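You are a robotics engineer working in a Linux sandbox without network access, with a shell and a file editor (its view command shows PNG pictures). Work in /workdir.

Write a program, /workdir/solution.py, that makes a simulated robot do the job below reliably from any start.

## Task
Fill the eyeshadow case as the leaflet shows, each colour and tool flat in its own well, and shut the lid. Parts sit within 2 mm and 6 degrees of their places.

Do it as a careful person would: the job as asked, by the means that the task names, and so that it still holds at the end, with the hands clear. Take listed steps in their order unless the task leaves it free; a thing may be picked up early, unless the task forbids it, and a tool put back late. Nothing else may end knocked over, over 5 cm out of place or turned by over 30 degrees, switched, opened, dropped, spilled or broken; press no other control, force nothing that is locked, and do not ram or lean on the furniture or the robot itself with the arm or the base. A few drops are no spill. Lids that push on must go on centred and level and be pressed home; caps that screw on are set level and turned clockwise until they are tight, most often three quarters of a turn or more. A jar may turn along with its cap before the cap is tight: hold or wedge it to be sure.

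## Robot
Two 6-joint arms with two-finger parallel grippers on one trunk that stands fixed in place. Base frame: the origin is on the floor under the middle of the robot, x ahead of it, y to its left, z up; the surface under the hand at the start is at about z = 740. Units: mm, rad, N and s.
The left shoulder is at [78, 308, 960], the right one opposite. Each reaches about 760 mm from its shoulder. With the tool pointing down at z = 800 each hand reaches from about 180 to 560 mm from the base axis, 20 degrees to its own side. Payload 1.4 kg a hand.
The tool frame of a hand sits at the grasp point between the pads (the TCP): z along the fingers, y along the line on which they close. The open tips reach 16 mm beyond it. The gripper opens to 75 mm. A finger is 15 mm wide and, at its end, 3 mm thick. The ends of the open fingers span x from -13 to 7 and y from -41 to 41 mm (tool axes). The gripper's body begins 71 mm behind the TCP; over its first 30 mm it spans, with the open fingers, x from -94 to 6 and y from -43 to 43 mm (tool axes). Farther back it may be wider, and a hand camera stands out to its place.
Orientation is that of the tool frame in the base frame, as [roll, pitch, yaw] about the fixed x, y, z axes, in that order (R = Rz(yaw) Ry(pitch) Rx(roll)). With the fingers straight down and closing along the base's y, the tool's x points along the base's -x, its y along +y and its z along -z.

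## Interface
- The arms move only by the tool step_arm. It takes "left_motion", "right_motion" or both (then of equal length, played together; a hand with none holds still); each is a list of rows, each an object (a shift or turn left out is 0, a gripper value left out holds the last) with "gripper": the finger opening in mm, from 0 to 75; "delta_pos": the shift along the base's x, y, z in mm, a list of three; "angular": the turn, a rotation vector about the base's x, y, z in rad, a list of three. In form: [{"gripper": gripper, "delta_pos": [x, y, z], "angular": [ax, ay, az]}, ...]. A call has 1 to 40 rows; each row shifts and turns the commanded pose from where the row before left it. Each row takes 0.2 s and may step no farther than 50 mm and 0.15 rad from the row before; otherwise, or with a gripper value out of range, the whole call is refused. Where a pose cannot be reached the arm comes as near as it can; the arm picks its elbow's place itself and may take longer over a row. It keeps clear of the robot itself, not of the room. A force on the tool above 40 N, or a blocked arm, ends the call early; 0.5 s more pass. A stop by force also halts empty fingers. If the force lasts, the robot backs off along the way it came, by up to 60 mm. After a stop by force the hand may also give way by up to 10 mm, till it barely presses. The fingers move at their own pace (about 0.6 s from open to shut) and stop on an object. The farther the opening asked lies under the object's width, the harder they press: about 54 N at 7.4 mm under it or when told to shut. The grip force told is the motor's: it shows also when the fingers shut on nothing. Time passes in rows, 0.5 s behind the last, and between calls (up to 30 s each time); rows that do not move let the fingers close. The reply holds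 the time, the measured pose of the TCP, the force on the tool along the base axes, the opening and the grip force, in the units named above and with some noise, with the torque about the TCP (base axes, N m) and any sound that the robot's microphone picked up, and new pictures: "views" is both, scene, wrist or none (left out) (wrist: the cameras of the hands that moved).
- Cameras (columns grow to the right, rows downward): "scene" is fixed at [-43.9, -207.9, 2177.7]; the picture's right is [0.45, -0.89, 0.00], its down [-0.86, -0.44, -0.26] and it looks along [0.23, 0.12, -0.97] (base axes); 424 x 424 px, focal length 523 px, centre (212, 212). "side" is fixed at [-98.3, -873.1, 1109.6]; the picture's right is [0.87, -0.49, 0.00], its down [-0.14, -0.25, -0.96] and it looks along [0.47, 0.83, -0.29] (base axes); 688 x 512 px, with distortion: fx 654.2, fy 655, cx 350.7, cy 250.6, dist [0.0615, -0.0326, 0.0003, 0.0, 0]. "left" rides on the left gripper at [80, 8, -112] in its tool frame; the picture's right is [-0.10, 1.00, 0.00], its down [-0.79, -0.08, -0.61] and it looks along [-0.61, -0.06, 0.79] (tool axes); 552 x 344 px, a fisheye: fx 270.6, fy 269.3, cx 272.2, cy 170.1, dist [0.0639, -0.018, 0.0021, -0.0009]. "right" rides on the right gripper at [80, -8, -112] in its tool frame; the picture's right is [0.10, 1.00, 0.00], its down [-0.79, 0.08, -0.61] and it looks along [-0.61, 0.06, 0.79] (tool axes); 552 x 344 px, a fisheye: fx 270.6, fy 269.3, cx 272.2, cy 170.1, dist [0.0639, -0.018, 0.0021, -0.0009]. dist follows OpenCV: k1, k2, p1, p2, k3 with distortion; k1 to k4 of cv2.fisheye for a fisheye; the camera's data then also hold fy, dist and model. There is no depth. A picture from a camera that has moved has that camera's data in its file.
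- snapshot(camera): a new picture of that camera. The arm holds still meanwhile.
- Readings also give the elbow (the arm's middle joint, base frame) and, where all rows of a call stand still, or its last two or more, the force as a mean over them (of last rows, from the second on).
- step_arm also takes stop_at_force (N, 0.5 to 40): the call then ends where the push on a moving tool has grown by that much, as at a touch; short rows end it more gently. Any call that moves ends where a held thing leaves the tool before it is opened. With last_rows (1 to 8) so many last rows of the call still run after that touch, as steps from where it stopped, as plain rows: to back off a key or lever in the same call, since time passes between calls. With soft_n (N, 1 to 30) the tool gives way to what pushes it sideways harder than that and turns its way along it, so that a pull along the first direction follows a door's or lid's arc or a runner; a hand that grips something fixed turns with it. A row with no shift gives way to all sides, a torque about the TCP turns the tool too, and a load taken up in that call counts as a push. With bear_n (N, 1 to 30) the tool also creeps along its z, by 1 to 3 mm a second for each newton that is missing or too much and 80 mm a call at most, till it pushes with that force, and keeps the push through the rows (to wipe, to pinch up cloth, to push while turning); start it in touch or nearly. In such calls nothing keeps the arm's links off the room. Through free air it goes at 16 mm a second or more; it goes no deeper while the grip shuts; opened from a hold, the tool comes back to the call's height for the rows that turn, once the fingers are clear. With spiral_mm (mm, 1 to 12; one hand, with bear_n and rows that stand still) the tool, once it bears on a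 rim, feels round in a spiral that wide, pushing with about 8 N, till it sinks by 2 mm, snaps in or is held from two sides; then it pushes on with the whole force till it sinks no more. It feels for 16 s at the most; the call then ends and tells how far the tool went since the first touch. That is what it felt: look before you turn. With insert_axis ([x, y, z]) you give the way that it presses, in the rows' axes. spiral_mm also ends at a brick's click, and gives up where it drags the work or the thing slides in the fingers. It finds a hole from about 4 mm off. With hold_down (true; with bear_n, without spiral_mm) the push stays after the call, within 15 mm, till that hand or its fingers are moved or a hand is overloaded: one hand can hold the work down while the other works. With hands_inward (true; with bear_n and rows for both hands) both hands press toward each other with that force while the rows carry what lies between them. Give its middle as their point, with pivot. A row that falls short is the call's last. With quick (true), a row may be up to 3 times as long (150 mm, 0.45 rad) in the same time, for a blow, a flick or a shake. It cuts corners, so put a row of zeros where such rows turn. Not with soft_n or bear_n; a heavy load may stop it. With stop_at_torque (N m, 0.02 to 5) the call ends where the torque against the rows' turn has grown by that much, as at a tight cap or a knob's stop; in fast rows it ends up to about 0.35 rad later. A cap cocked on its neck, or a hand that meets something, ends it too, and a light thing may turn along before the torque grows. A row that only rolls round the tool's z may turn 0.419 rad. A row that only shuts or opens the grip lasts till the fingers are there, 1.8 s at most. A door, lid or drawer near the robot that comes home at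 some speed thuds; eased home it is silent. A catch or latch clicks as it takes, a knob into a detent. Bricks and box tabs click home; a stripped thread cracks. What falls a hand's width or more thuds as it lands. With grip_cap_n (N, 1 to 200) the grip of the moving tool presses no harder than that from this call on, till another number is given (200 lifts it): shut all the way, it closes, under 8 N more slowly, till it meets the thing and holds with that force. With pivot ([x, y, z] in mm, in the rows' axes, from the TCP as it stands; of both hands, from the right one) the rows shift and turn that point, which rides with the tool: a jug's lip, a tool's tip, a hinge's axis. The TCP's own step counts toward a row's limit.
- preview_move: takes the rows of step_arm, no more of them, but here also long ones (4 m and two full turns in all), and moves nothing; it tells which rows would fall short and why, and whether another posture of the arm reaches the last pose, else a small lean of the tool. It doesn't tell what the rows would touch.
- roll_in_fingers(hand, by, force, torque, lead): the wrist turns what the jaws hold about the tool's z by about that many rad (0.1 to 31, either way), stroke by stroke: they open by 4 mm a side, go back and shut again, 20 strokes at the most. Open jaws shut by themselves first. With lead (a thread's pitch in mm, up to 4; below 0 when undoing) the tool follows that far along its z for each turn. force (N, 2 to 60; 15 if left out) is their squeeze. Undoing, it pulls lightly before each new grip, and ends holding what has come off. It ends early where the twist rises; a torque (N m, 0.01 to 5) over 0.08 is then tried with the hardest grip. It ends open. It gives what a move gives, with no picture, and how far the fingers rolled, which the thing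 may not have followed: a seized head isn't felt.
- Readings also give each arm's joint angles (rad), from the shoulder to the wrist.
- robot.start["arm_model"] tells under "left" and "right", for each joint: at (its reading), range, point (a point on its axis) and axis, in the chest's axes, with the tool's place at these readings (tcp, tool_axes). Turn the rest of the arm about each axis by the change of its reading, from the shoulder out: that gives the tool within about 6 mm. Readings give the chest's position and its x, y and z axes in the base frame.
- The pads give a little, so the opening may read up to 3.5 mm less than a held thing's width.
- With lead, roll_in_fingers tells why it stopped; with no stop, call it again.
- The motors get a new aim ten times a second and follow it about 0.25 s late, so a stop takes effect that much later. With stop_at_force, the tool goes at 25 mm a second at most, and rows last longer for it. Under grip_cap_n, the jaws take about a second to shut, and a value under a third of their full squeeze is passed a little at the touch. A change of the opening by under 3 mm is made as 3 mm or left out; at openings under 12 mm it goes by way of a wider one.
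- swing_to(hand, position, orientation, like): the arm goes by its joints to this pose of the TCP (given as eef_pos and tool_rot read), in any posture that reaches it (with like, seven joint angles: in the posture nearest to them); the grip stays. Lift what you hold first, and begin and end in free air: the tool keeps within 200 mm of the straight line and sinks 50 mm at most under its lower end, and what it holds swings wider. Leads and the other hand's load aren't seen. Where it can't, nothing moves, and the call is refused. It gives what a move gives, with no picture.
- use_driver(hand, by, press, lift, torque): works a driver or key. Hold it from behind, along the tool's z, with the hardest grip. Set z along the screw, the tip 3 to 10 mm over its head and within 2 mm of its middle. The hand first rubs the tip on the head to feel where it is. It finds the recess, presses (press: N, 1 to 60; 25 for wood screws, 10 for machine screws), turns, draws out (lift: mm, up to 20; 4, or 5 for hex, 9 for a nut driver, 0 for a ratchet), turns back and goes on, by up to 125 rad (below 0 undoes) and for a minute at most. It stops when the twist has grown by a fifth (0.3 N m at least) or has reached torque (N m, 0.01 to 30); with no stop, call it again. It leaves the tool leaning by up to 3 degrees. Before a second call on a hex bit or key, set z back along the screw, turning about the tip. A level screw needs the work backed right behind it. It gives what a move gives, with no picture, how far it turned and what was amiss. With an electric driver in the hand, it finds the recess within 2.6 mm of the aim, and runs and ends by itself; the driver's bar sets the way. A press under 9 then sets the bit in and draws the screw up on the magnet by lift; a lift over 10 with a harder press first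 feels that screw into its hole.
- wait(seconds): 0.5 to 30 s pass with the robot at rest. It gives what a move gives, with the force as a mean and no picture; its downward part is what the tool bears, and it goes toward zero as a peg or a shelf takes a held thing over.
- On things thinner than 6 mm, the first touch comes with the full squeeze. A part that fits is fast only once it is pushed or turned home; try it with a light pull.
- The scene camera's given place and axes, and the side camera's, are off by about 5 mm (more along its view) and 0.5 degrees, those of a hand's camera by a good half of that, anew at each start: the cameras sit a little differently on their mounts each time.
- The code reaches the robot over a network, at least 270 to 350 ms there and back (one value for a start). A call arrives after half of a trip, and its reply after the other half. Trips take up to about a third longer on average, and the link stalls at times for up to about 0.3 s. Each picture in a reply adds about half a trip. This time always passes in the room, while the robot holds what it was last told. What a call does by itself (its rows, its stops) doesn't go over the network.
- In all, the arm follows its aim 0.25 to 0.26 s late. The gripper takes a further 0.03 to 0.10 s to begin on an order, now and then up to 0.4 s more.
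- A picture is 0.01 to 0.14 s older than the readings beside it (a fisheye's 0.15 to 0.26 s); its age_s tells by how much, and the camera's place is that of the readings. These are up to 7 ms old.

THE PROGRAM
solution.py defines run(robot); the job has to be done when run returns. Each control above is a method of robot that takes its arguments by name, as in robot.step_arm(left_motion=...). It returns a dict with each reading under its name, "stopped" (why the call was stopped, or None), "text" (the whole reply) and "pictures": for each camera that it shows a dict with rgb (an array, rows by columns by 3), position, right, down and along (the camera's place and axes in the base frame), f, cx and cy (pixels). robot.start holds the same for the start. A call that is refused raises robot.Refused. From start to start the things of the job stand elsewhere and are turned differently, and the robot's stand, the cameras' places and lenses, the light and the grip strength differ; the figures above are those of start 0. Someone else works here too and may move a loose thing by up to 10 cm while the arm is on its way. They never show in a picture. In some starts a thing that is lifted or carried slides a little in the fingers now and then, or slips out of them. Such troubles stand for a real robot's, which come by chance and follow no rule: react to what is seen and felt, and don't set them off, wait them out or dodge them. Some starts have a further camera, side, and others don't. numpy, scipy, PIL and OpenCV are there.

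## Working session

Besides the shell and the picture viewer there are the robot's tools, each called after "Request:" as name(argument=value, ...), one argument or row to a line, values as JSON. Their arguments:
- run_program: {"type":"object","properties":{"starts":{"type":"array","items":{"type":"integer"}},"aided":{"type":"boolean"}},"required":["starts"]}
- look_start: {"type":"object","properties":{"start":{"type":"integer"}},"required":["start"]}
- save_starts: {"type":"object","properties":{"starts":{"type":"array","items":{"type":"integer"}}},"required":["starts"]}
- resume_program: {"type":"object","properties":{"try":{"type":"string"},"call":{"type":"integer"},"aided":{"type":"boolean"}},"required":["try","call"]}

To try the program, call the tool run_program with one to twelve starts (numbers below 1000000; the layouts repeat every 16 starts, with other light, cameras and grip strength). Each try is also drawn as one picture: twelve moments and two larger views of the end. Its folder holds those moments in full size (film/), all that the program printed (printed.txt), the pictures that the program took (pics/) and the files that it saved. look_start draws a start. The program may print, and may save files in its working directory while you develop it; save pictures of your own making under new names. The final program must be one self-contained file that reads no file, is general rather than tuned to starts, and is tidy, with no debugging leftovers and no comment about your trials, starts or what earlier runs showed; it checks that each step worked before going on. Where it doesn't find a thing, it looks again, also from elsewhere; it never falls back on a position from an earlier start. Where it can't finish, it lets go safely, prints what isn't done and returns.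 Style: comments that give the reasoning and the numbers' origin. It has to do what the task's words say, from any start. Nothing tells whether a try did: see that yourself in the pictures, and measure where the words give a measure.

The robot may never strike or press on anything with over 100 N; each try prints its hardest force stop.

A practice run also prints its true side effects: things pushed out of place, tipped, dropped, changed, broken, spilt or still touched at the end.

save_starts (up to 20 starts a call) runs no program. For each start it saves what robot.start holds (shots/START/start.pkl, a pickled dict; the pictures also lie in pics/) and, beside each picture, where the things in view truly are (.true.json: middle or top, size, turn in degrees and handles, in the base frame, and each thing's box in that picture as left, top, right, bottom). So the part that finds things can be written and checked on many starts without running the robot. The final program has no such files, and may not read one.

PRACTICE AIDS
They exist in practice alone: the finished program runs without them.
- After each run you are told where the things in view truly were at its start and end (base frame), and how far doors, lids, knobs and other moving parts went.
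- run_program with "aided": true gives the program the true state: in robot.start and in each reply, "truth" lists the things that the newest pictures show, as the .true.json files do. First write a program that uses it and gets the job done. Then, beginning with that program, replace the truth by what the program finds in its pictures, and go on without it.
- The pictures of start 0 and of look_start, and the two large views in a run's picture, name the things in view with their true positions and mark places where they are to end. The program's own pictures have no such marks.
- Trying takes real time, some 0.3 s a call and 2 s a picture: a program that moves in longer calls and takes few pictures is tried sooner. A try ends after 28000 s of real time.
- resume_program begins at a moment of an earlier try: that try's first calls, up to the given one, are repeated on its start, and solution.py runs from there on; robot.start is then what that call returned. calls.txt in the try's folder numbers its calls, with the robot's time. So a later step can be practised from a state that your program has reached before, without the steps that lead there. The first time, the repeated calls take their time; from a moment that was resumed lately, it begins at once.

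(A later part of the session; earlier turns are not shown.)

```bash
cd /workdir; cat dev/p9_job.py
```

```text
# ---------------------------------------------------------------- the job

SQUEEZE = 6.0  # mm under a thing's width: some 35 N
OVERSHOOT = 1.3  # mm by which the readings run on when the fingertips press on the ground
# The leaflet's steps: tools and deep pans, then round pans. Of these, the two that look like bare metal go first.
ORDER = sorted(WELL, key=lambda name: (SHAPE[name].round, name not in NEUTRAL))


class Job(Finder):
    """The steps of the job, each checked by a picture or a reading."""

    def __init__(self, robot):
        super().__init__(robot)
        self.held = None  # the grip on what is in the fingers
        self.missed = []  # tool poses that have been tried

    def spots(self, fit):
        """Free places on the board from which a thing can go on to its well."""
        return resting_places(self.room, self.arms, case.seat(fit.name)[0] if fit.name in WELL else fit.p, fit)

    def worn(self, arm, p, R):
        """A cost for a pose that has been tried in vain."""
        return 2.0 * sum(a is arm and np.linalg.norm(at - p) < 12 and np.linalg.norm(axes - R) < 0.4
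                         for a, at, axes in self.missed)

    def plan(self, fit, detour):
        """The best grip's cost, that grip, and whether it leads to the well or, costing `detour`, to the board.

        A detour of 0 means that the thing is only to be set aside.
        """
        spots = self.spots(fit)
        best = (np.inf, None, False)
        for arm in self.arms:
            after = {}
            for grip in sorted(grips(self.room, arm, fit), key=lambda g: g.cost):
                cost = grip.cost + 0.7 * (arm is not self.busy) + self.worn(arm, grip.p, grip.R)
                if cost > best[0]:
                    continue
                # A thing goes straight to its well only if its pose in the fingers can be measured.
                known = detour and grounded(fit) and fit.name in WELL and grip.in_sight(0.05)
                if grip.kind not in after:
                    ways = entries(self.room, grip, fit.name) if known else []
                    after[grip.kind] = (ways[0].cost if ways else np.inf, True)
                    if after[grip.kind][0] > detour and cost + detour < best[0]:
                        aside = lay_downs(self.room, grip, spots, landings(fit))
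                        after[grip.kind] = min(after[grip.kind], (aside[0][0] + detour if aside else np.inf, False))
                if cost + after[grip.kind][0] < best[0]:
                    best = (cost + after[grip.kind][0], grip, after[grip.kind][1])
        LOG('plan', fit.name, best[0], best[1] and (best[1].arm.name, best[1].kind, best[1].cost), best[2]) #DEV
        return best

    def hindrance(self, fit, detour, cost):
        """The loose thing that is most in the way, if a plan on a bare board would cost much less than this."""
        others, self.room.loose = self.room.loose, []
        least, grip, direct = self.plan(fit, detour)
        ways = entries(self.room, grip, fit.name)[:1] if direct else []
        self.room.loose = others
        if grip is None or least > cost - 3.5:
            return None
        hand = np.concatenate([finger_points(grip.width + fit.shape.slack), body_points(grip.width)])
        X = np.concatenate([p + hand @ R.T for p, R in [(grip.p, grip.R)] + [grip.tool(*way.pose()) for way in ways]])
        gaps = [(f.shape.distance(X, f.p, f.R).min(), f) for f in others if np.linalg.norm(f.p - fit.p) > 14]
        gap, other = min(gaps, key=lambda pair: pair[0], default=(np.inf, None))
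        return other if gap < 5 else None

    def clear_away(self, other):
        """Set aside a thing that is in the way, or find from near that it was only a gleam. False if it stays."""
        LOG('hindrance', other.name, other.p, other.doubt) #DEV
        fit = self.inspect([other])
        if fit is None or fit.doubt > 4:
            self.forget((fit or other).p)
            return True
        cost, grip, _ = self.plan(fit, 0)
        if cost > 12 or not self.take(grip, fit, False):
            return False
        self.put_down(fit, fit.name)
        return True

    def shove(self, fit):
        """Push a thing that lies too far off toward the robot. False if there is no way to."""
        for arm in self.arms:
            arm.errors = arm.learnt.copy()
        for _ in range(3):
            ways = [(cost + self.worn(arm, p, R), arm, p, end, R)
                    for arm in self.arms for cost, p, end, R in shoves(self.room, arm, fit)]
            cost, arm, p, end, R = min(ways, key=lambda way: way[0], default=(np.inf,) * 5)
            if cost == np.inf:
                return False
            LOG('shove', cost, fit.p, p, end, R[:, 2], R[:, 1], arm.joints(p, R)[1]) #DEV
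            if not self.travel(arm, p + 24 * UP, R, 0):
                continue
            # At full stretch the arm is up to a centimetre off, and may turn out to be short. The picture tells.
            spread = np.array([8, 8, 0.1, 1, 1, 5])
            now = follow(self.look(arm), fit.shape, fit.p, fit.R, (18, 10, 6, 3.5, 2.5), spread, support=0.58)
            LOG('shove sight', now and (now.p - fit.p, now.grow, now.support)) #DEV
            if now:
                arm.shift(now.p - fit.p)
            if arm.effort(p, R) < np.inf:
                break
        self.missed.append((arm, p, R))
        if self.settle(arm, p, R, beyond=1.0) is not None:
            self.scrape(arm, p, end, R)
        LOG('shoved', arm.pose()[0] - end) #DEV
        self.glide(arm, arm.pose()[0] - 8 * unit(end - p) + 28 * UP, R)
        return True

    def sight(self, view, grip, fit):
        """Correct a thing's pose by a picture from the gripping hand, which shares its errors. False if it is gone."""
        (at, axes), shape = grip.found, grip.shape
        if not shape.tool and unit(view.p - at) @ axes[:, 2] < STEEP + 0.03 or not view.shows(view.pixel(at), 12):
            LOG('blind') #DEV
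            return True
        # The outline's size tells the height less well than the ground does.
        spread = np.array([5, 5, 0.1, 1, 1, 5]) if fit.flat else np.array([4, 4, 0.7, 3, 3, 3])
        now = follow(view, shape, at, axes, (10, 6, 3.5, 2.5), spread, support=0.58)
        if now is None or not may_be(now, fit.name) and now.doubt < 3:
            LOG('gone', now and now.name) #DEV
            return False
        turned = turn_of(now.R @ axes.T)
        LOG('sight', at, now.p - at, np.degrees(turned), now.support, now.grow) #DEV
        grip.found = now.p, turn(turned * UP * (not shape.round) if fit.flat else turned) @ axes
        return True

    def reach_round(self, grip, fit, view, touch, deep):
        """Lower the open fingers round a thing, seen in this view, till it is well between their pads.

        Away from the case the arm knows its height only within 5 mm, so it may first `touch` the ground.
        A thing that is not yet meant for its well is held best if the fingers stay that `deep`.
        """
        arm, bias = grip.arm, np.zeros(3)
        # Reaching out, the elbow creeps upward, which takes up to 6 mm from a move down.
        creep = 8 * max(0, grip.R[:, 2] @ heading(arm.bearing(grip.p)))

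        def goal(low):
            p, R = grip.tool(*grip.found)
            return p - low * tip_height(p, R, arm.width) * UP, R

        for attempt in range(5):
            low = touch or deep
            p, R = goal(low)
            miss = self.settle(arm, p + bias, R, beyond=7 + creep if touch else (3 + creep / 3) * deep)
            if miss is None:
                return False
            bias -= 0.5 * (miss + bias) * [1, 1, not low]
            if miss[2] > 8 and attempt:
                return False
            if touch:
                # If it stops that much too early, a finger stands on something.
                touch = miss[2] > 5 + 2 * attempt
                LOG('touch', miss) #DEV
                if not touch:
                    # A wrong height has also shifted what the camera saw aslant.
                    arm.errors[2] += miss[2] + OVERSHOOT
                    arm.place(view)
                    self.sight(view, grip, fit)
                if (not self.sight(self.look(arm), grip, fit) or attempt) and touch:
                    return False
            p, R = goal(deep)
            miss = (arm.pose()[0] - p) @ turn(UP * np.arctan2(-R[0, 1], R[1, 1])) + UP * OVERSHOOT * deep
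            LOG('round it', miss) #DEV
            allowed = [2.5 - 0.5 * deep, 4, 1.2 if grounded(fit) and not deep else 2]
            if not touch and (np.abs(miss) < allowed).all() and low == deep:
                return True
        return (np.abs(miss) < [3.5, 4.5, 2]).all()

    def take(self, grip, fit, direct):
        """Close the fingers on a thing and lift it. False if it has moved away, or is not held."""
        arm, shape, (at, axes) = grip.arm, grip.shape, grip.found
        arm.errors = arm.learnt.copy()
        self.missed.append((arm, grip.p, grip.R))
        jutting = shape.hull(at, axes)[:, 2].max() - (grip.p + TIP * grip.R[:, 2])[2]
        back = unit(UP - grip.R[:, 2]) * max(24, jutting + 14)
        # On a slanting hand the camera hangs low, and has to be raised to see a pan's face.
        eye = grip.p + back + grip.R @ arm.mount()[0]
        lift = next((h * UP for h in range(0, 81, 20)
                     if shape.tool or unit(eye + h * UP - at) @ axes[:, 2] > STEEP + 0.12), 0 * UP)
        if not self.travel(arm, grip.p + back + lift, grip.R, grip.width + shape.slack):
            return False
        view = self.look(arm)
        on_case = case.distance(fit.p) < 0 and self.trim(arm, view)
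        if not self.sight(view, grip, fit):
            self.note(view, fit.p, 130)
            return False
        if lift.any():
            self.glide(arm, grip.tool(*grip.found)[0] + back, grip.R)
        touch = grounded(fit) and not on_case
        if not self.reach_round(grip, fit, view, touch, touch and not direct):
            self.glide(arm, grip.p + back, grip.R)
            return False
        self.grip(arm, grip.width - SQUEEZE)
        LOG('closed', arm.width, arm.squeeze) #DEV
        self.held = grip
        if self.holding():
            grip.hold(*grip.found, *arm.pose())
            self.feel(self.look(arm), np.array([3, 3, 0.2, 5, 5, 2]))
            self.glide(arm, arm.pose()[0] + back, grip.R)
        if not self.holding():
            LOG('NOT HELD', arm.width) #DEV
            self.let_go(shape.slack, back)
            return False
        self.forget(fit.p)
        self.carried.add(fit.name)
        return True

    def holding(self):
        """The pads give, so that the opening reads up to 3.5 mm under the width; empty, they shut by SQUEEZE."""
        return bool(self.held) and -4.2 < self.held.arm.width - self.held.width < 2.5 and self.held.arm.squeeze > 4

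    def let_go(self, slack, away):
        """Open the fingers by `slack` beyond the thing's width, and move off."""
        arm = self.held.arm
        p, R = arm.pose()
        self.grip(arm, self.held.width + slack)
        self.held = None
        self.glide(arm, p + away, R)

    def feel(self, view, spread):
        """Measure how the thing sits in the fingers. The pads centre it and square it to themselves."""
        grip, shape = self.held, self.held.shape
        normal = unit(grip.axes[:, 2] * [1, 0, 1])
        long = unit(np.cross(np.cross(normal, grip.axes[:, 0]), normal))
        if not shape.round:
            long = np.array([0, np.sign(long[1]), 0]) if abs(long[1]) > 0.7 else unit(long * [1, 0, 1])
        p, R = grip.arm.pose()
        at, axes = p + R @ (grip.at * [1, 0, 1]), R @ np.c_[long, np.cross(normal, long), normal]
        grip.hold(at, axes, p, R)
        fit = grip.in_sight() and follow(view, shape, at, axes, (10, 6, 3.5, 2.5), spread, support=0.58)
        if fit:
            grip.hold(fit.p, fit.R, p, R)
            LOG('held', grip.at, grip.axes[:, 2], 'moved', fit.p - at, np.degrees(turn_of(fit.R @ axes.T)), 'grow', fit.grow, fit.support) #DEV
        else: #DEV
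            LOG('not felt', fit) #DEV

    def slide_in(self, entry, name):
        """Dip the held thing into its well and draw it to the wall. False if it does not get there."""
        grip, arm, bias, beyond = self.held, self.held.arm, np.zeros(3), 2.0

        def off():
            """From where it should end: the least and the most way onward to the walls, aside and up."""
            # A picture tells depth least well; what seems to be under the well's floor is nearer to the camera.
            (at, axes), eye = grip.thing(), arm.camera(arm.q)[0]
            sunk = max(0, WELL_Z - grip.shape.hull(at, axes)[:, 2].min())
            d = (at + sunk * (eye - at) / (eye - at)[2] - entry.pose()[0]) @ case.R
            LOG('   off', entry.walls @ d, d @ np.cross(UP, entry.ahead), d[2], 'sunk', sunk, np.degrees(turn_of(grip.thing()[1] @ entry.pose()[1].T)), 'tips', tip_height(*arm.pose(), grip.width)) #DEV
            return (entry.walls @ d).min(), (entry.walls @ d).max(), abs(d @ np.cross(UP, entry.ahead)), d[2]

        drawn = 0
        for _ in range(5):
            p, R = grip.tool(*entry.pose(SHORT))
            miss = self.settle(arm, p + bias, R, beyond)
            if miss is None or not self.holding():
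                return False
            bias -= 0.5 * (miss + bias) * [1, 1, 0]
            least, most, aside, up = off()
            if least < -8.5 or most > 0.5 or aside > 2.5 or up > 2.2:
                beyond = min(beyond + 0.7 * max(up, 0), 7)
                continue
            # Under load the links give, so that the readings run ahead: a picture has to tell how far it has come.
            for pull in (2.5, 3.5, 4.5):
                (at, axes), before = grip.thing(), least
                self.drag(arm, at - HEIGHT * axes[:, 2], (entry.pose(-1.5)[0] - at) * [1, 1, 0], 1.2, pull)
                off() #DEV
                view = self.look(arm)
                if not self.holding():
                    return False
                if self.trim(arm, view, name):
                    self.feel(view, np.array([1, 1, 0.5, 4, 4, 2]))
                least, most, aside, up = off()
                # It is at the wall, or so near and so firmly stopped that the rest is the picture's error.
                if least > -0.3 or least > -2 and least < before + 0.4 and pull > 3:
                    break
            drawn += 1
            if least > -1 - 1.5 * drawn and most < 2 + drawn and aside < 2 + 0.5 * drawn:
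                return True
        return False

    def insert(self, name):
        """Carry the held thing to its well and leave it there. False if it is lost or does not go in."""
        grip, arm = self.held, self.held.arm
        for _ in range(3):
            ways = entries(self.room, grip, name)
            if not ways:
                return False
            p, R = grip.tool(*ways[0].pose(SHORT))
            if not self.travel(arm, p + 17 * UP, R) and self.holding():
                continue
            view = self.holding() and self.look(arm)
            if not self.holding():
                return False
            if not self.trim(arm, view, name):
                self.find_case(arm)
                continue
            # What slides in the fingers slides mostly down.
            self.feel(view, np.array([0.7, 0.7, 2, 5, 5, 2]))
            ways[0].suit(grip)
            LOG('entry', name, ways[0].cost, ways[0].headroom, ways[0].ahead, np.degrees(np.arccos(ways[0].axes[2, 2]))) #DEV
            if self.slide_in(ways[0], name):
                self.let_go(10, 26 * UP)
                return True
            if not self.holding():
                return False
        return False

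    def put_down(self, fit, name):
        """Set the held thing on a free spot of the board, face up if the hand can turn that far."""
        grip, arm = self.held, self.held.arm
        self.glide(arm, arm.pose()[0] + UP * max(0, 32 - arm.pose()[0][2]), arm.pose()[1])
        fit.flat = False
        ways = lay_downs(self.room, grip, self.spots(fit), landings(fit), most=80)
        if not ways:
            raise Stuck(f"there is no room to set the {fit.name} down")
        _, at, axes = ways[0]
        p, R = grip.tool(at, axes)
        LOG('put down', at, axes[:, 2], ways[0][0]) #DEV
        self.travel(arm, p + 24 * UP, R)
        if self.holding():
            self.settle(arm, p, R, beyond=4.0)
            self.expect(fit, name, *grip.thing())
        self.let_go(12, 34 * unit(UP - arm.pose()[1][:, 2]))

    def release(self):
        """Set down what is held right where the hand is."""
        if self.held:
            p, R = self.held.arm.pose()
            X = np.concatenate([p + finger_points(self.held.width) @ R.T, self.held.shape.hull(*self.held.thing())])
            self.settle(self.held.arm, p - UP * (X[:, 2] - ground(X)).min(), R, beyond=2.0)
            self.let_go(12, 34 * UP)

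    def fill(self, name):
        """Bring one thing into its well. Each pass begins with a fresh look, whatever became of the last."""
        last, detour = np.array([60, 240 if SHAPE[name].round else -260, BOARD_Z]), 6.0
        for _ in range(10):
            fit = self.find(name, last)
            last = fit.p
            # What looks like metal while it leans may well be the white or the grey: laid flat, it will show.
            if name in NEUTRAL and 0.26 < fit.tilt < 1.3:
                fit.name = name
            LOG('found', fit.name, fit.p, fit.R[:, 2], fit.floor, fit.flat, fit.doubt) #DEV
            if np.linalg.norm(fit.p - case.seat(name)[0]) < 3 and self.sits(self.busy, fit.sights[-1].view, name):
                return
            cost, grip, direct = self.plan(fit, detour)
            for _ in range(4):
                other = cost > 4.5 and self.hindrance(fit, detour, cost)
                if not other or not self.clear_away(other):
                    break
                cost, grip, direct = self.plan(fit, detour)
            if (grip is None or grip.cost > 3) and fit.flat and self.shove(fit):
                continue
            if grip is None:
                raise Stuck(f"no hand can take the {name}")
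            if not self.take(grip, fit, direct):
                continue
            if direct and self.insert(name):
                if self.sits(grip.arm, self.look(grip.arm), name):
                    return
                LOG('NOT SEATED', name) #DEV
                last = case.seat(name)[0]
                continue
            if self.holding():
                detour += 6 * grounded(fit)
                self.put_down(fit, name)
            else:
                LOG('LOST', grip.arm.pose()[0], grip.arm.width) #DEV
                self.let_go(grip.shape.slack, 20 * UP)
            last = grip.arm.pose()[0] * [1, 1, 0]
            self.note(self.look(grip.arm), last, 60)
        raise Stuck(f"the {name} does not go into its well")

    def check(self):
        """Look once more at each well that counts as filled: later work may have disturbed it."""
        view = None
        for name in sorted(self.room.filled, key=lambda name: WELL[name][1]):
            seat = case.seat(name)[0]
            near = view is not None and np.linalg.norm(view.p - seat) <= 215
            if not near or not seated(self.trim(self.busy, view, name), name):
                view = self.look_at(self.nearer_arm(seat), seat, 160, opening=75)
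            self.room.filled.remove(name)
            self.sits(self.busy, view, name)
            if name not in self.room.filled: LOG('CHECK FAILED', name) #DEV

    def raise_lid(self, arm):
        """Take the lid's side between open fingers and swing it till it leans forward, where its hinge holds it."""
        out, way = case.R[:, 1] * arm.side, sweep(arm)[1]
        p, R = way[0]
        if self.travel(arm, p - 45 * R[:, 2] + 20 * out, R, STRADDLE) and self.glide(arm, p, R):
            LOG('straddles', arm.pose()[0] - p, self.reply[arm.name + '_contact_force']) #DEV
            if globals().get('LIDPICS'): self.look(arm) #DEV
            self.send(arm, arm.paced([arm.nearest(*pose) for pose in way[1:]], 12), still=2, learn=0)
        LOG('swept', arm.pose()[0] - way[-1][0], self.reply[arm.name + '_contact_force']) #DEV
        # The rubber pad would drag lid and case along, so it first backs off the lid.
        p, R = arm.pose()
        self.glide(arm, p + 22 * case.R[:, 0], R, 8)
        LOG('backed', arm.pose()[0] - p, self.reply[arm.name + '_contact_force']) #DEV
        if globals().get('LIDPICS'): self.look(arm) #DEV
        self.glide(arm, p + 22 * case.R[:, 0] + 50 * out + 15 * UP, R, 10)

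    def press_lid(self, arm):
        """Follow the lid down with shut fingers and press it home. They come down where no pan or tool is under it."""
        def over(angle, lift=0.0):
            # While the lid is high, a slanting hand only clears its edge if the tips are near that edge.
            radial = (135 + 12 * np.sin(angle)) * np.array([-np.cos(angle), 0, np.sin(angle)])
            tip = case.pose(HINGE + radial + [0, 42.3 * arm.side, lift], SEATED)[0]
            poses = [tool_axes(arm.bearing(tip), rad(pitch)) for pitch in range(65, -1, -5)]
            return min(((tip - TIP * R[:, 2], R) for R in poses), key=lambda pose: arm.effort(*pose))

        arm.opening, behind = 0.0, rad(104)
        p, R = over(behind, 55)
        approach = [(np.r_[arm.pose()[0][:2], p[2]], R), (p, R), over(behind)]
        self.send(arm, arm.paced([arm.nearest(*pose) for pose in approach], 35), still=1)
        arc = [over(angle) for angle in np.linspace(behind, rad(8), 12)[1:]]
        self.send(arm, arm.paced([arm.nearest(*pose) for pose in arc], 10), still=1, learn=0)
        # The arm gives 2.5 mm for each newton, so this presses with some 12 N.
        p, R = over(0.0)
        self.send(arm, arm.paced([arm.nearest(p - 25 * UP, R)], 5), still=2, learn=0)
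        height = (arm.pose()[0] + TIP * arm.pose()[1][:, 2])[2]
        LOG('pressed', height, self.clicked, self.reply[arm.name + '_contact_force']) #DEV
        self.glide(arm, p + 45 * UP, R)
        return height

    def shut(self):
        """Work the lid till it has clicked home, or bears the fingertips at its shut height of 10 mm."""
        self.clicked = False
        for arm in sorted(self.arms, key=lambda arm: sweep(arm)[0]) * 2:
            arm.errors = arm.learnt.copy()
            if not self.trim(arm, self.look_at(arm, case.pose([0, 60 * arm.side, 0], SEATED)[0], 200, opening=60)):
                self.find_case(arm)
            self.raise_lid(arm)
            if 7.5 < self.press_lid(arm) < 13 or self.clicked:
                self.room.lid_open = False
                return

    def do(self):
        """Fill all wells and shut the lid. What will not go in at first may do so once the board is emptier."""
        self.set_up()
        for _ in range(3):
            for name in ORDER:
                try:
                    if name not in self.room.filled:
                        self.fill(name)
                        LOG('DONE', name) #DEV
                except (Stuck, self.robot.Refused) as why:
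                    print(f"The {name} has to wait: {why}.")
                    LOG('FAILED', name, why) #DEV
                    self.release()
            self.check()
            if len(self.room.filled) == len(WELL):
                self.shut()
                return

    def report(self):
        missing = [name for name in ORDER if not self.room or name not in self.room.filled]
        if missing:
            return "Not done: the lid is open, and these are not in their wells: " + ", ".join(missing) + "."
        return "Not done: the lid is not shut." if self.room.lid_open else "The case is filled and shut."


def run(robot):
    job = Job(robot)
    try:
        job.do()
    except (Stuck, robot.Refused) as why:
        print(f"Stopped: {why}.")
        job.release()
    if job.busy:
        job.park(job.busy)
    print(job.report())
```

```bash
cd /workdir; cat dev/p6_move.py; cat runs/037_start204/log.txt | cut -c1-220 | head -150
```

```text
# ---------------------------------------------------------------- moving

class Stuck(Exception):
    """A step cannot be done from where things are."""


class Mover:
    """The two arms, moved one at a time while the other waits at its side of the table."""

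    def __init__(self, robot):
        self.robot = robot
        self.arms = [Arm(name, robot.start) for name in HANDS]
        self.room, self.busy, self.reply, self.clicked = None, None, robot.start, False

    def note_reply(self, reply):
        self.reply = reply
        self.clicked |= "click" in reply["text"]
        for arm in self.arms:
            arm.read(reply)

    def send(self, arm, aims=(), still=0, opening=None, learn=0.25, **options):
        """Run the arm through these aims, then `still` rows with a new opening if given. False if it ended early."""
        before = arm.q
        pairs = arm.rows(aims, arm.opening) if len(aims) else []
        arm.opening = arm.opening if opening is None else float(np.clip(opening, 0, 75))
        pairs += [({"gripper": arm.opening}, pairs[-1][1] if pairs else arm.command)] * still
        arm.steps += len(pairs)
        for k in range(0, len(pairs), 40):
            motion = {arm.name + "_motion": [row for row, _ in pairs[k:k + 40]]}
            self.note_reply(self.robot.step_arm(**motion, **options))
            # After a stop, or a row that fell short, the robot counts the next shift from about where the tool is.
            if self.reply["stopped"] or "out of reach" in self.reply["text"]:
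                LOG('STOPPED', self.reply["stopped"], arm.name, arm.pose()[0], arm.pose()[1][:, 2], np.degrees(arm.q).round()) #DEV
                arm.command, arm.adrift = arm.chain.forward(arm.motors), True
                return False
            arm.command = pairs[k:k + 40][-1][1]
        # A joint that has just moved trails its aim by its friction.
        lag = arm.aim - arm.motors
        for k, way in enumerate((-1, 1)):
            likely = (way * lag > 0.1 * arm.FRICTION) & (way * lag < 2.2 * arm.FRICTION)
            fresh = (way * (arm.q - before) > 0.004) & (not arm.adrift) & likely
            arm.lag[k] += learn * fresh * (lag - arm.lag[k])
        return True

    def anchor(self, arm):
        """In free air: give the command as a whole pose, so that the robot and the program agree on it again."""
        p, R = arm.command
        try:
            self.note_reply(self.robot.swing_to(hand=arm.name, position=p.tolist(),
                                                like=self.reply[arm.name + "_joint angles"],
                                                orientation=Rotation.from_matrix(R).as_euler("xyz").tolist()))
            arm.adrift, arm.steps = bool(self.reply["stopped"]), 0
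        except self.robot.Refused:
            LOG('anchor refused') #DEV
            pass  # nothing has moved, and the next journey tries again

    def look(self, arm):
        """The view of a hand's camera. A picture is older than its readings, so the arm has to have stood still."""
        for _ in range(4):
            before = arm.pose()[0]
            self.send(arm, still=1, learn=0, views="wrist")
            if arm.name in self.reply["pictures"] and np.linalg.norm(arm.pose()[0] - before) < 1.0:
                break
            LOG('not still', arm.pose()[0] - before) #DEV
        pictures = self.reply["pictures"] or self.robot.snapshot(camera=arm.name)["pictures"]
        return arm.view(pictures[arm.name])

    def grip(self, arm, opening):
        """Move the fingers alone. Their jolt shakes the joints toward the aim, so that is first set where they are."""
        self.send(arm, [arm.motors] * 2, still=2, opening=opening, learn=0)

    def glide(self, arm, p, R, speed=12):
        """One short move, with allowance for friction."""
        goal = arm.nearest(p, R)
        return self.send(arm, arm.paced([goal + arm.lead(goal - arm.q, 0.8)], speed), still=1)

    def settle(self, arm, p, R, beyond=0.0):
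        """Come down on a pose from 7 mm over it, and go on for `beyond` mm.

        A joint that starts from rest jumps by a millimetre or two, but one that has run for a while trails its
        aim steadily. So each joint backs off and comes in from a known side, those not needed for sinking first.
        Gives by how much the tool misses the pose, or None if the robot did not go through with the move.
        """
        goal = arm.nearest(p, R)
        down = arm.nearest(p - UP, R) - goal
        sinking = np.abs(down) > 0.0008
        way = np.where(sinking, np.sign(down), [1, 1, -1, 1, 1, 1])
        start = goal - way * np.maximum(7 * np.abs(down), 0.006 + 2 * arm.PLAY)
        ahead, behind = arm.lead(way), arm.lead(-way)
        first = start + np.where((arm.q - start) * way < -0.002, ahead, behind)
        count = max(2, int(np.linalg.norm(arm.pose()[0] - p) / 6))
        aims = [*np.linspace(arm.aim, first, count + 1)[1:], first]
        aims += [start + (goal - start) * np.where(sinking, k / 4, min(k / 2.5, 1)) + ahead for k in (0.3, 1, 2, 3, 4)]
        depths = np.linspace(0, beyond, int(np.ceil(beyond / 1.8)) + 1)[1:]
        aims += [goal + ahead + down * sinking * depth for depth in depths]
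        if not self.send(arm, aims, still=1, learn=0):
            arm.refused.append(goal)
            return None
        lag = arm.aim - arm.motors
        clean = (way * lag > 0) & (way * lag < 2.5 * arm.FRICTION) & (beyond == 0)
        for k, sense in enumerate((-1, 1)):
            arm.lag[k] += 0.5 * (clean & (way == sense)) * (lag - arm.lag[k])
        LOG('  settle', (arm.pose()[0] - p) @ turn([0, 0, arm.bearing(p)]), (goal - arm.q) * 1e3, (lag * 1e3).round(), sinking * way) #DEV
        return arm.pose()[0] - p

    def drag(self, arm, point, shift, press, pull):
        """Slide a point that touches the case by a few mm, and end with these forces (N) downward and onward.

        The wrist's two soft joints make the shift, and the shoulder bears down. The other joints only take their
        share of the load, and so stay where their friction holds them.
        """
        levers, move = arm.levers(point), np.zeros(6)
        move[3:5] = np.linalg.solve(levers[3:5, :2].T, shift[:2])
        move[1] = -(move @ levers)[2] / levers[1, 2]
        lead = arm.lead(np.r_[0, -levers[1, 2], 0, move[3:5] / 4, 0])
        pressing = arm.motors + lead * [1, 1, 1, 0, 0, 1] + levers @ (-press * UP) / arm.STIFFNESS
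        goal = arm.motors + move + lead + levers @ (pull * unit(shift) - press * UP) / arm.STIFFNESS
        return self.send(arm, np.linspace(pressing, goal, 8), still=2, learn=0)

    def scrape(self, arm, p, end, R):
        """Draw the fingertips along the ground from p, where they have just come down, to the end.

        Near full stretch the elbow swings far for any small shift, and its friction then lifts the tips. So the
        shoulder alone, with its lever of 700 mm, sets them on the ground, and the hand turns with the swivel.
        """
        shoulder, base, outward = np.eye(6)[1], arm.base(), heading(arm.bearing(p))
        for _ in range(3):
            drop = shoulder * (arm.pose()[0][2] - p[2] + 2) / 700
            if drop[1] > 0.003:
                self.send(arm, [arm.motors + drop + arm.lead(drop)], still=3, learn=0)
                LOG('  level', (arm.pose()[0] - p) @ turn([0, 0, arm.bearing(p)])) #DEV
        swing = UP * wrap(arm.bearing(end) - arm.bearing(p))
        inward = np.linalg.norm((p - base)[:2]) - np.linalg.norm((end - base)[:2])
        draw = -inward * (inward > 2) * outward
        way = np.array([arm.nearest(base + turn(k * swing) @ (p - base + k * draw), turn(k * swing) @ R)
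                        for k in np.linspace(0, 1, 6)])
        # The shoulder aims lower than its friction asks for, which bears down with about 1 N.
        aims = way - way[0] + arm.motors + [arm.lead(step) for step in np.gradient(way, axis=0)] + 0.014 * shoulder
        self.send(arm, arm.paced(aims, 4), still=1, learn=0)

    def route(self, arm, p, R):
        """Joint poses that lead to a pose, as low as is clear: what slips out on the way should not fall far."""
        (here, axes), goal, width = arm.pose(), arm.nearest(p, R), max(arm.width, arm.opening)
        points = np.concatenate([finger_points(width), body_points(width)])
        best = (-np.inf, None)
        for height in (-99, 33, 39, 48, 62, 90, 130, 170):
            # It may have to keep in front of the lid, and away from the robot.
            for near, far in ((-np.inf, np.inf), (-np.inf, 20), (-40, 20)):
                ends = [(at + UP * max(0, height - at[2]), a) for at, a in ((here, axes), (p, R))]
                between = [(np.r_[np.clip(at[0], near, far), at[1:]], a) for at, a in ends if not near < at[0] < far]
                corners = [arm.q] + [arm.nearest(*pose) for pose in ends[:1] + between + ends[1:]] + [goal]
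                way = [q for a, b in zip(corners[1:-2], corners[2:-1]) for q in np.linspace(a, b, 14)]
                X = np.array([at + points @ a.T for at, a in map(arm.pose, way)])
                gap = np.minimum(self.room.gap(X), X[..., 2] - ground(X, 5)).min(1)
                gap = np.minimum(gap, [arm.leeway(q) + 9 for q in way])
                # The arm strays some 10 mm from a fast path; a held pan hangs 5 mm below the tips.
                spare = gap.min() - min(16, max(gap[0], 6) - 1, max(gap[-1], 6) - 1) if height < 0 else gap.min() - 16
                if spare >= 0 and (height > 0 or gap.min() > 14 or np.linalg.norm(p - here) < 25):
                    return corners[1:]
                if gap.min() > best[0] + 2 and height > 0:
                    best = (gap.min(), corners[1:])
        LOG('tight route', best[0]) #DEV
        return best[1]

    def travel(self, arm, p, R, opening=None):
        """Go to a pose by a clear route, once the other arm is out of the way. False if the move ended early."""
        if self.busy not in (None, arm):
            self.park(self.busy)
        self.busy = arm
        if opening is not None:
            arm.opening = float(opening)
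        corners = self.route(arm, p, R)
        last = next((c for c in corners[-2::-1] if np.abs(c - corners[-1]).max() > 0.01), arm.q)
        # Coming down, the soft arm is late anyway; the allowance for friction is kept small.
        corners[-1] = corners[-1] + arm.lead(corners[-1] - last, 0.6)
        arrived = self.send(arm, arm.paced(corners, 42), still=1)
        if arrived and (arm.adrift or arm.steps > 150 and arm.opening > arm.width - 2):
            self.anchor(arm)
        elif not arrived and not self.reply["stopped"]:
            arm.refused.append(corners[-1])
        return arrived

    def park(self, arm):
        """Swing an arm out to its own side, 190 mm over the table and clear of the scene camera's view."""
        q = arm.chain.inverse(arm.chain.base * [1, 1, 0] + [170, 190 * arm.side, 930], tool_axes(0.84 * arm.side))[0]
        self.send(arm, arm.paced(self.route(arm, *arm.pose(q)) if self.room else [q], 45))
        self.busy = None

    def look_at(self, arm, target, distance=175, facing=(), avoid=(), opening=None):
        """A picture of a place. The camera should see the sides `facing`, and `avoid` looking as from these places."""
        place, _ = arm.mount()
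        width = arm.opening if opening is None else opening
        options = []
        for yaw in arm.bearing(target) + rad([0, -30, 30, -60, 60, -90, 90, -110, 110]):
            for pitch in rad([0, 15, 30, 42, -18, -36]):
                R = tool_axes(yaw, pitch)
                # The picture is free of the fingers up to 29 degrees from the tool's axis, and wide to the sides.
                for aside in (0, -0.5, 0.5):
                    sight = R @ unit([-0.33, aside, 1])
                    for far in (1, 1.25, 1.6, 2.1):
                        p = target - sight * distance * far - R @ place
                        cost = 3 * (far - 1) + abs(aside) + 0.2 * abs(wrap(yaw - arm.bearing(target)))
                        cost += sum(12 * max(0, 0.75 + sight @ n) for n in facing)
                        cost += sum(14 * max(0, 0.5 - np.linalg.norm(sight - unit(target - eye))) for eye in avoid)
                        options += [(cost, p, R)] * int(22 < p[2] < 260)
        best = (np.inf,)
        for cost, p, R in sorted(options, key=lambda option: option[0]):
            if cost > best[0]:
                break
            cost += 0.5 * arm.effort(p, R)
            if cost < best[0] and self.room.stand(np.linspace(p + R @ place, target, 20)).min() > 15:
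                cost += 2 * self.room.crowding(p - 10 * UP, R, width)
                best = min(best, (cost, p, R), key=lambda option: option[0])
        if best[0] == np.inf:
            raise Stuck("there is no clear place to look from")
        self.travel(arm, *best[1:], opening)
        return self.look(arm)
3 6 station [390.  -60.  759.6] 0.00 ([260.   0.   0.] -0.10) 0.88
22 52 calibrated left 0.88 [-15.57  -0.85  -1.24  -0.02   1.61   0.46   5.81   2.06   3.05  -0.14  -0.86  -0.53  -4.12   2.3    6.03  -0.12  -0.33  -0.35]
22 52 note ((yellow 134 280 1 0 2.3) (brown -87 176 1 0 3.1) (red -36 312 1 0 1.9) (green 81 187 1 0 1.6) (orange 60 248 1 0 2.1) (black -26 173 1 0 2.2) (pink -40 256 1 0 3.3) (white 6 251 9 54 2.8) (champagne 31 601 1 
22 52 note ((orange 60 246 1 0 2.1) (brown -87 175 1 0 3.6) (yellow 135 279 1 0 3.1) (black -26 171 1 0 2.0) (pink -40 254 1 0 3.9) (white 194 254 6 95 3.8) (white 7 248 8 47 2.6))
22 52 note ((pearl 264 -95 2 32 4.5))
22 52 note ((black -25 171 1 0 2.1) (brown -87 175 1 0 3.2) (champagne 256 143 -10 0 4.1))
22 52 note ((black -26 171 1 0 1.3) (orange 60 245 1 0 1.5) (yellow 134 278 1 0 2.4) (white 10 248 1 0 1.2) (green 81 185 1 0 1.4) (champagne 47 -191 2 0 2.9) (grey 198 253 1 0 2.0) (applicator 128 -229 8 3 3.1))
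24 73 note ((purple 146 188 1 0 1.8) (white 195 259 7 86 4.1) (pearl 351 207 8 86 4.5))
26 80 note ((teal -108 260 1 0 3.1) (orange 59 248 1 0 2.2) (green 80 187 1 0 2.2) (red -36 312 1 0 2.0) (white 10 251 2 0 1.6) (pink -41 255 2 0 1.7) (champagne -33 601 5 95 2.9) (brown -87 176 2 2 2.4))
28 86 note ((white 10 249 1 0 1.9) (orange 60 246 1 0 1.9) (brown -86 175 1 0 3.7) (black -25 171 1 0 2.2) (purple 145 186 1 0 2.4) (yellow 135 279 1 0 3.2) (green 82 185 1 0 1.7) (grey 200 254 1 0 3.3))
48 138 calibrated right 0.88 [10.21 -3.48 -0.49 -0.54 -0.31  0.32 -4.4   1.75 -2.79 -0.08 -0.29 -0.08 -2.06 -0.87  2.24 -0.45 -0.49  0.21]
48 138 note ((pearl 90 -334 2 0 2.2) (bronze -4 -350 -1 22 3.0) (rose -70 -346 1 26 2.0) (champagne 152 -355 -10 0 4.9) (champagne 36 -197 17 70 4.7))
48 138 note ((black -25 169 1 0 3.3) (pearl 89 -333 1 0 2.1) (brown -86 174 1 0 2.4) (champagne 47 -195 2 0 2.8) (bronze -5 -349 -1 23 2.5))
48 138 note ((brown -87 175 1 0 1.9) (pearl -85 241 19 84 4.7))
48 138 note ((champagne 217 -220 2 30 4.0))
48 138 note ((pearl 89 -334 1 0 2.1) (champagne 47 -195 2 0 2.5) (bronze -4 -350 -1 24 4.4))
50 162 note ((brush 179 -235 7 0 2.3))
52 169 note ((bronze -6 -348 -1 23 3.8) (rose -72 -344 1 26 3.0))
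54 176 note ((brown -88 171 1 0 2.1) (pink -42 247 1 0 3.1) (pearl 88 -334 1 0 2.3) (champagne 45 -196 2 0 2.6) (bronze -6 -351 -1 22 3.1) (applicator 129 -237 6 0 2.2) (brush 173 -237 7 0 2.9) (pencil 79 -236 12 8 1.9))
57 186 note ((champagne 50 -194 1 0 3.7) (applicator 133 -236 7 0 1.0) (brush 179 -235 7 0 2.2) (pencil 87 -235 7 0 1.1))
57 186 found applicator [ 132.87 -235.54    7.27] [ 0. -0.  1.] -2.30 True 0.98
57 186 plan applicator 1.43 (right (-1 0) 0.64) True
59 192 sight [ 132.87 -235.54    7.27] [-1.09  0.26  0.01] [ 0.3   0.   -0.25] 1.00 -0.04
60 196   settle [-1.33  0.1  -1.4 ] [  0.39   2.77 -11.2    7.84   1.99   0.15] [  6.  29.   7. -21.  11.   6.] [ 0.  1.  1. -1.  0.  0.]
60 196 touch [-1.33  0.09 -1.4 ]
60 196 sight [ 131.78 -235.28    7.28] [-0.02  0.05  0.01] [ 0.34  0.   -0.03] 1.00 -0.04
61 198 sight [ 131.76 -235.23    7.28] [ 0.11 -0.86  0.01] [ 0.31 -0.    0.27] 0.90 -0.14
61 198 round it [ 0.9   1.42 -7.66]
62 200   settle [-1.44  0.98 -0.06] [-1.53  3.98 -7.79  2.14  1.83 -2.82] [ 6. 18.  4. -8. 11.  7.] [ 0.  1.  1. -1.  0.  0.]
62 200 round it [ 0.93  0.77 -0.06]
63 202 closed 8.10 33.60
64 203 held [0.04 0.08 8.49] [ 0.02  0.   -1.  ] moved [-0.08  1.91  0.01] [ 1.3   0.   -0.04] grow 0.03 1.00
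67 211 trim [-0.16 -1.44 -0.13  0.09 -0.   -0.01 -0.18 -0.09 -0.01] 0.92
67 211 held [0.08 0.12 8.43] [ 0.02 -0.   -1.  ] moved [-0.12 -0.04  0.06] [-0.32 -0.03 -0.23] grow 0.12 1.00
67 211 entry applicator 0.89 5.26 [-0.  1.  0.] 9.00
68 214   settle [-0.18  0.16  0.06] [-0.64  4.05 -7.21  5.55 -0.86 -0.65] [ 5. 23.  2. -9.  8.  8.] [ 0.  1.  1. -1.  0.  0.]
68 214    off [-4.22] 0.22 0.06 sunk 0 [ 0.08 -0.13  0.01] tips 1.82
69 217    off [-0.69] -0.05 -0.92 sunk 0.83 [ 1.02 -0.    0.01] tips 0.07
70 218 trim [-0.63  1.57 -0.3  -0.29 -0.02  0.01  0.26  0.26 -0.  ] 0.89
70 218 held [-0.02  0.15  8.37] [ 0.03  0.   -1.  ] moved [-0.15  0.11  0.04] [ 0.61 -0.03 -0.24] grow 0.18 1.00
70 218    off [-2.83] -0.26 -0.84 sunk 0 [ 1.42 -0.03  0.21] tips 0.92
71 221    off [0.44] 0.13 -1.22 sunk 0 [2.11 0.24 0.23] tips 0.54
72 222 trim [-0.38  0.17 -0.26 -0.29 -0.01  0.01  0.32  0.33 -0.01] 0.91
72 222 held [0.05 0.25 8.38] [ 0.02 -0.   -1.  ] moved [-0.25 -0.07  0.  ] [-0.2  -0.01 -0.04] grow 0.10 1.00
72 222    off [0.09] 0.10 -1.19 sunk 0 [1.97 0.26 0.6 ] tips 0.58
75 228 trim [ 0.3  -0.98  0.36  0.32  0.04  0.01 -0.13 -0.12  0.01] 0.93
75 228 sits? applicator 1 0.39 [0.03 0.39 0.33] [ 0.   -0.52] 0.39 1.00
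77 233 trim [ 2.21 -0.24  0.13 -0.18 -0.02 -0.    0.09  0.11  0.01] 0.94
77 233 sits? applicator 2 0.34 [-0.25  0.16  0.98] [ 0.02 -1.53] 0.10 1.00
77 233 DONE applicator
80 241 note ((brush 178 -235 7 0 1.6))
80 241 found brush [ 177.67 -234.98    7.23] [ 0. -0.  1.] -2.30 True 1.65
80 241 plan brush 1.90 (right (-1 12) 1.31) True
82 246 sight [ 176.96 -234.98    7.17] [0.54 0.66 0.01] [ 0.42 -0.    0.22] 0.83 0.16
83 250   settle [-1.01 -0.38 -0.8 ] [ 0.2  -2.06  1.09 -3.46 -1.97 -4.84] [  6.  29.  16. -35.  10.   2.] [ 0.  1.  1. -1.  0.  0.]
83 250 touch [-1.01 -0.39 -0.8 ]
83 250 sight [ 177.5  -234.31    7.18] [-0.04 -0.37  0.01] [ 0.35  0.   -0.01] 0.83 0.13
84 251 sight [ 177.46 -234.69    7.18] [-0.7  -0.72  0.  ] [0.12 0.   0.07] 0.76 0.01
84 251 round it [ 0.71  0.27 -5.61]
85 254   settle [-0.74  0.77 -0.49] [-1.69  1.46 -5.    3.45 -0.99 -5.55] [ 6. 19.  2. -6. 11.  5.] [ 0.  1.  1. -1.  0.  0.]
85 254 round it [ 0.96  0.23 -0.49]
86 256 closed 8.10 32.70
87 257 held [ 1.77 -0.02  9.12] [-0.2  -0.   -0.98] moved [0.02 1.92 0.01] [ 0.28 -0.    0.36] grow 0.09 0.89
90 265 trim [-1.32  0.35  0.22 -0.47 -0.06 -0.04 -0.01 -0.01  0.01] 0.88
90 265 held [ 1.79 -0.06  9.11] [-0.21 -0.   -0.98] moved [ 0.06 -0.02  0.01] [-0.51 -0.03 -0.23] grow 0.23 1.00
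90 265 entry brush 0.61 4.99 [-0.  1.  0.] 7.00
91 268   settle [-0.16  0.13 -0.36] [-0.38 -2.    1.39 -1.66 -0.1   0.31] [  8.  21.   8. -15.  12.   9.] [ 0.  1.  1. -1.  0.  0.]
91 268    off [-4.32] 0.21 -0.23 sunk 0.13 [-0.1   0.09  0.04] tips 1.12
92 271    off [2.31] -0.13 -1.23 sunk 0.07 [1.57 0.44 0.14] tips 0.04
93 272 trim [-1.22  1.01 -0.21 -0.69 -0.06 -0.02  0.22  0.28 -0.  ] 0.89
93 272 held [ 1.56 -0.17  9.05] [-0.18  0.   -0.98] moved [0.17 0.22 0.09] [ 1.69 -0.02 -0.39] grow 0.14 0.94
93 272    off [0.81] -1.18 -1.03 sunk 0 [3.16 0.41 0.11] tips 0.24
96 278 trim [ 0.42 -0.45  0.2  -0.32 -0.02 -0.    0.2   0.1   0.01] 0.90
96 278 sits? brush 1 1.01 [0.96 0.34 0.71] [ 0.   -1.15] 0.27 0.90
98 282 trim [ 1.49 -0.97 -0.22 -0.93 -0.08 -0.03  0.31  0.12 -0.02] 0.92
98 282 sits? brush 2 1.00 [0.78 0.35 0.99] [ 0.01 -1.56] 0.15 0.79
98 282 DONE brush
100 288 note ((pearl 91 -334 1 0 1.6) (brush 221 -151 1 0 4.7) (pencil 87 -237 7 0 1.0))
100 288 found pencil [  86.67 -236.53    6.95] [-0.  0.  1.] -2.30 True 0.99
100 288 plan pencil 1.31 (right (-1 12) 0.67) True
102 295 sight [  86.67 -236.53    6.95] [-1.11  1.9  -0.  ] [-0.1  -0.   -0.07] 0.98 0.10
103 299   settle [-1.96 -0.82 -1.31] [-0.5  -4.68  2.18 -7.83 -6.17 -0.97] [  5.  26.  13. -36.   7.   5.] [ 0.  1.  1. -1.  0.  0.]
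103 299 touch [-1.95 -0.84 -1.31]
103 299 sight [  85.56 -234.63    6.95] [-0.01  0.   -0.  ] [-0.09  0.   -0.  ] 0.98 0.09
104 300 sight [  85.55 -234.63    6.95] [ 0.72 -0.6  -0.  ] [-0.32  0.   -0.1 ] 0.83 0.13
104 300 round it [-0.25  2.67 -7.35]
105 303   settle [ 0.02  0.18 -0.42] [-1.04 -0.36 -1.53  2.44 -1.95  0.09] [ 7. 16.  3. -5. 11.  7.] [ 0.  1.  1. -1.  0.  0.]
105 303 round it [ 0.6  -1.   -0.42]
106 305 closed 7.70 44.00
107 306 held [0.89 0.23 9.29] [-0.2   0.   -0.98] moved [-0.22  2.42  0.01] [ 0.61 -0.   -0.08] grow 0.13 0.87
110 312 trim [-0.42  1.6  -0.22 -0.86 -0.08 -0.04  0.15 -0.1   0.01] 0.90
110 312 held [0.84 0.09 8.82] [-0.19  0.   -0.98] moved [-0.08  0.01  0.47] [ 0.45 -0.02 -0.2 ] grow 0.26 0.86
110 312 entry pencil 0.64 4.72 [-0.  1.  0.] 7.00
111 316   settle [-0.21  0.01 -0.35] [-0.65 -5.98  7.13 -9.19 -0.94  2.13] [  5.  16.  12. -22.   9.   9.] [ 0.  1.  1. -1.  0.  0.]
111 316    off [-4.53] 0.22 -0.09 sunk 0.26 [-0.3   0.34  0.16] tips 0.86
112 319    off [-2.57] 0.62 -0.40 sunk 0.18 [0.24 0.57 0.18] tips 0.54
113 320 trim [-0.55  0.14 -0.18 -0.96 -0.08 -0.04  0.22  0.16  0.  ] 0.87
113 320 held [0.77 0.03 8.79] [-0.2  -0.   -0.98] moved [-0.03  0.07  0.04] [-0.36 -0.03 -0.24] grow 0.42 1.00
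113 320    off [-2.88] -0.39 -0.17 sunk 0.28 [-0.14  0.51  0.24] tips 0.65
114 323    off [0.36] 0.41 -0.71 sunk 0.28 [0.79 0.94 0.28] tips -0.02
115 324 trim [-0.44  0.44  0.11 -1.04 -0.09 -0.04  0.23  0.14  0.01] 0.87
115 324 held [0.86 0.02 8.77] [-0.19  0.   -0.98] moved [-0.01 -0.09  0.01] [ 0.28 -0.02 -0.22] grow 0.33 0.93
115 324    off [0.18] 0.03 -0.88 sunk 0 [1.09 0.94 0.23] tips 0.08
118 329 trim [ 0.39 -0.31  0.16 -0.73 -0.07 -0.04  0.12  0.05  0.  ] 0.90
118 329 sits? pencil 1 0.69 [-0.27 -0.63  0.14] [-0.    0.16] 0.48 1.00
121 335 trim [ 1.69 -1.49  0.21 -0.8  -0.07 -0.04  0.12  0.28 -0.03] 0.96
121 335 sits? pencil 2 0.62 [-0.38 -0.63  0.39] [ 0.  -0.6] 0.23 1.00
121 335 DONE pencil
123 340 note ((pearl 92 -334 2 0 2.2))
123 340 found pearl [  92.25 -333.53    1.58] [0. 0. 1.] -7.60 True 2.16
123 340 plan pearl 1.21 (right (1 7) 0.32) True
125 345 not still [-0.7  -0.01 -2.36]
126 346 sight [  92.25 -333.53    1.58] [-0.06 -0.07  0.  ] [-0.09 -0.25 -0.27] 0.79 -0.02
127 350   settle [-0.11  0.8  -0.78] [-2.59 -3.99  3.77 -2.88 -2.7  -1.69] [  7.  28.  15. -31.   9.   5.] [ 0.  1.  1. -1.  0.  0.]
127 350 touch [ 0.07  0.8  -0.78]
127 350 sight [  92.19 -333.6     1.58] [-0.31 -0.04  0.  ] [-0.1  -0.21  0.02] 0.79 -0.08
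128 351 sight [  91.88 -333.65    1.59] [0.14 1.42 0.  ] [-0.02 -0.02  1.09] 0.68 -0.04
128 351 round it [ 0.19 -0.63 -4.61]
129 354   settle [-0.85  0.02 -0.43] [ 0.39 -1.81  1.13 -3.77  0.53 -2.16] [  7.  16.   5. -11.  12.   7.] [ 0.  1.  1. -1.  0.  0.]
129 354 round it [-0.87 -0.13 -0.43]
130 356 closed 26.80 48.80
131 357 held [ 3.57  0.06 11.46] [-0.12  0.03 -0.99] moved [-0.31  0.04  0.01] [-1.98 -0.3   0.3 ] grow 0.04 0.84
134 366 trim [ 0.56 -2.   -0.57  0.44  0.09  0.05  0.1   0.18 -0.01] 0.81
134 366 held [ 3.67  0.06 11.44] [-0.16  0.01 -0.99] moved [-0.06 -0.1   0.  ] [-2.67 -0.43  0.16] grow 0.88 0.81
134 366 entry pearl 0.92 4.91 [-0.71 -0.71  0.  ] 8.09
135 370   settle [-0.8   2.09  1.12] [-4.95  1.71  1.33 -6.05 -3.61 -3.49] [  6.  21.   8. -20.   9.   7.] [ 0.  1.  1. -1.  0.  0.]
135 370    off [-3.99 -1.  ] -2.12 1.12 sunk 0 [-0.25  0.05  0.04] tips 2.54
136 372    off [ 0.94 -1.31] 1.60 0.59 sunk 0 [-1.14  0.3  -0.27] tips 2.10
137 373 trim [-2.23 -0.41  0.19  0.56  0.07  0.02 -0.23  0.06 -0.02] 0.80
137 373 held [ 3.57  0.19 11.36] [-0.17  0.01 -0.99] moved [-0.2   0.08  0.08] [-0.24 -0.79  0.41] grow 0.86 0.84
137 373    off [-0.22 -4.1 ] 2.74 0.79 sunk 0 [-1.14 -0.15 -0.33] tips 2.17
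138 376    off [-0.61  2.09] -1.91 -0.01 sunk 0 [-0.88  1.45  0.11] tips 1.82
139 378 trim [-1.46  0.12  0.05  0.82  0.09  0.03 -0.38  0.22 -0.04] 0.72
139 378 held [ 3.57  0.14 11.29] [-0.17  0.01 -0.99] moved [-0.15 -0.02  0.05] [-0.08 -0.32  0.48] grow 0.83 0.91
139 378    off [-0.43  0.09] -0.37 -0.39 sunk 0 [-0.94  1.8   0.12] tips 1.34
140 381    off [ 1.32 -0.31] 1.15 -1.24 sunk 0.47 [-1.34  1.71  0.18] tips -0.00
141 382 trim [ 0.34 -1.04  0.05  0.76  0.08  0.02 -0.44  0.04 -0.01] 0.78
141 382 held [ 3.43  0.14 11.23] [-0.15  0.01 -0.99] moved [-0.14  0.13  0.09] [ 0.95 -0.54  0.13] grow 0.78 0.72
141 382    off [0.13 0.06] 0.05 -0.75 sunk 0.81 [-0.24  1.53 -0.17] tips 0.06
144 388 trim [ 1.04  1.75  0.01  0.9   0.17  0.11  0.24  0.28 -0.01] 0.88
144 388 sits? pearl 1 0.09 [-0.3   0.45  0.08] [-0.05 -0.08] 0.64 0.79
144 388 DONE pearl
148 398 note ()
150 403 note ()
154 412 note ((champagne 49 -195 1 0 3.6))
154 412 found champagne [  49.31 -194.59    1.36] [0. 0. 1.] -7.60 True 3.59
154 412 plan champagne 0.99 (right (1 7) 0.26) True
156 418 sight [  49.31 -194.59    1.36] [-0.22  0.32  0.  ] [0.08 0.05 0.18] 0.82 -0.09
157 422   settle [ 4.02  0.19 -1.6 ] [ -2.52 -12.26  14.05   3.96  -6.83  -4.77] [  4.  20.   1. -27.   7.   2.] [ 0.  1. -0. -1.  0.  0.]
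157 422 touch [ 3.97  0.66 -1.6 ]
```

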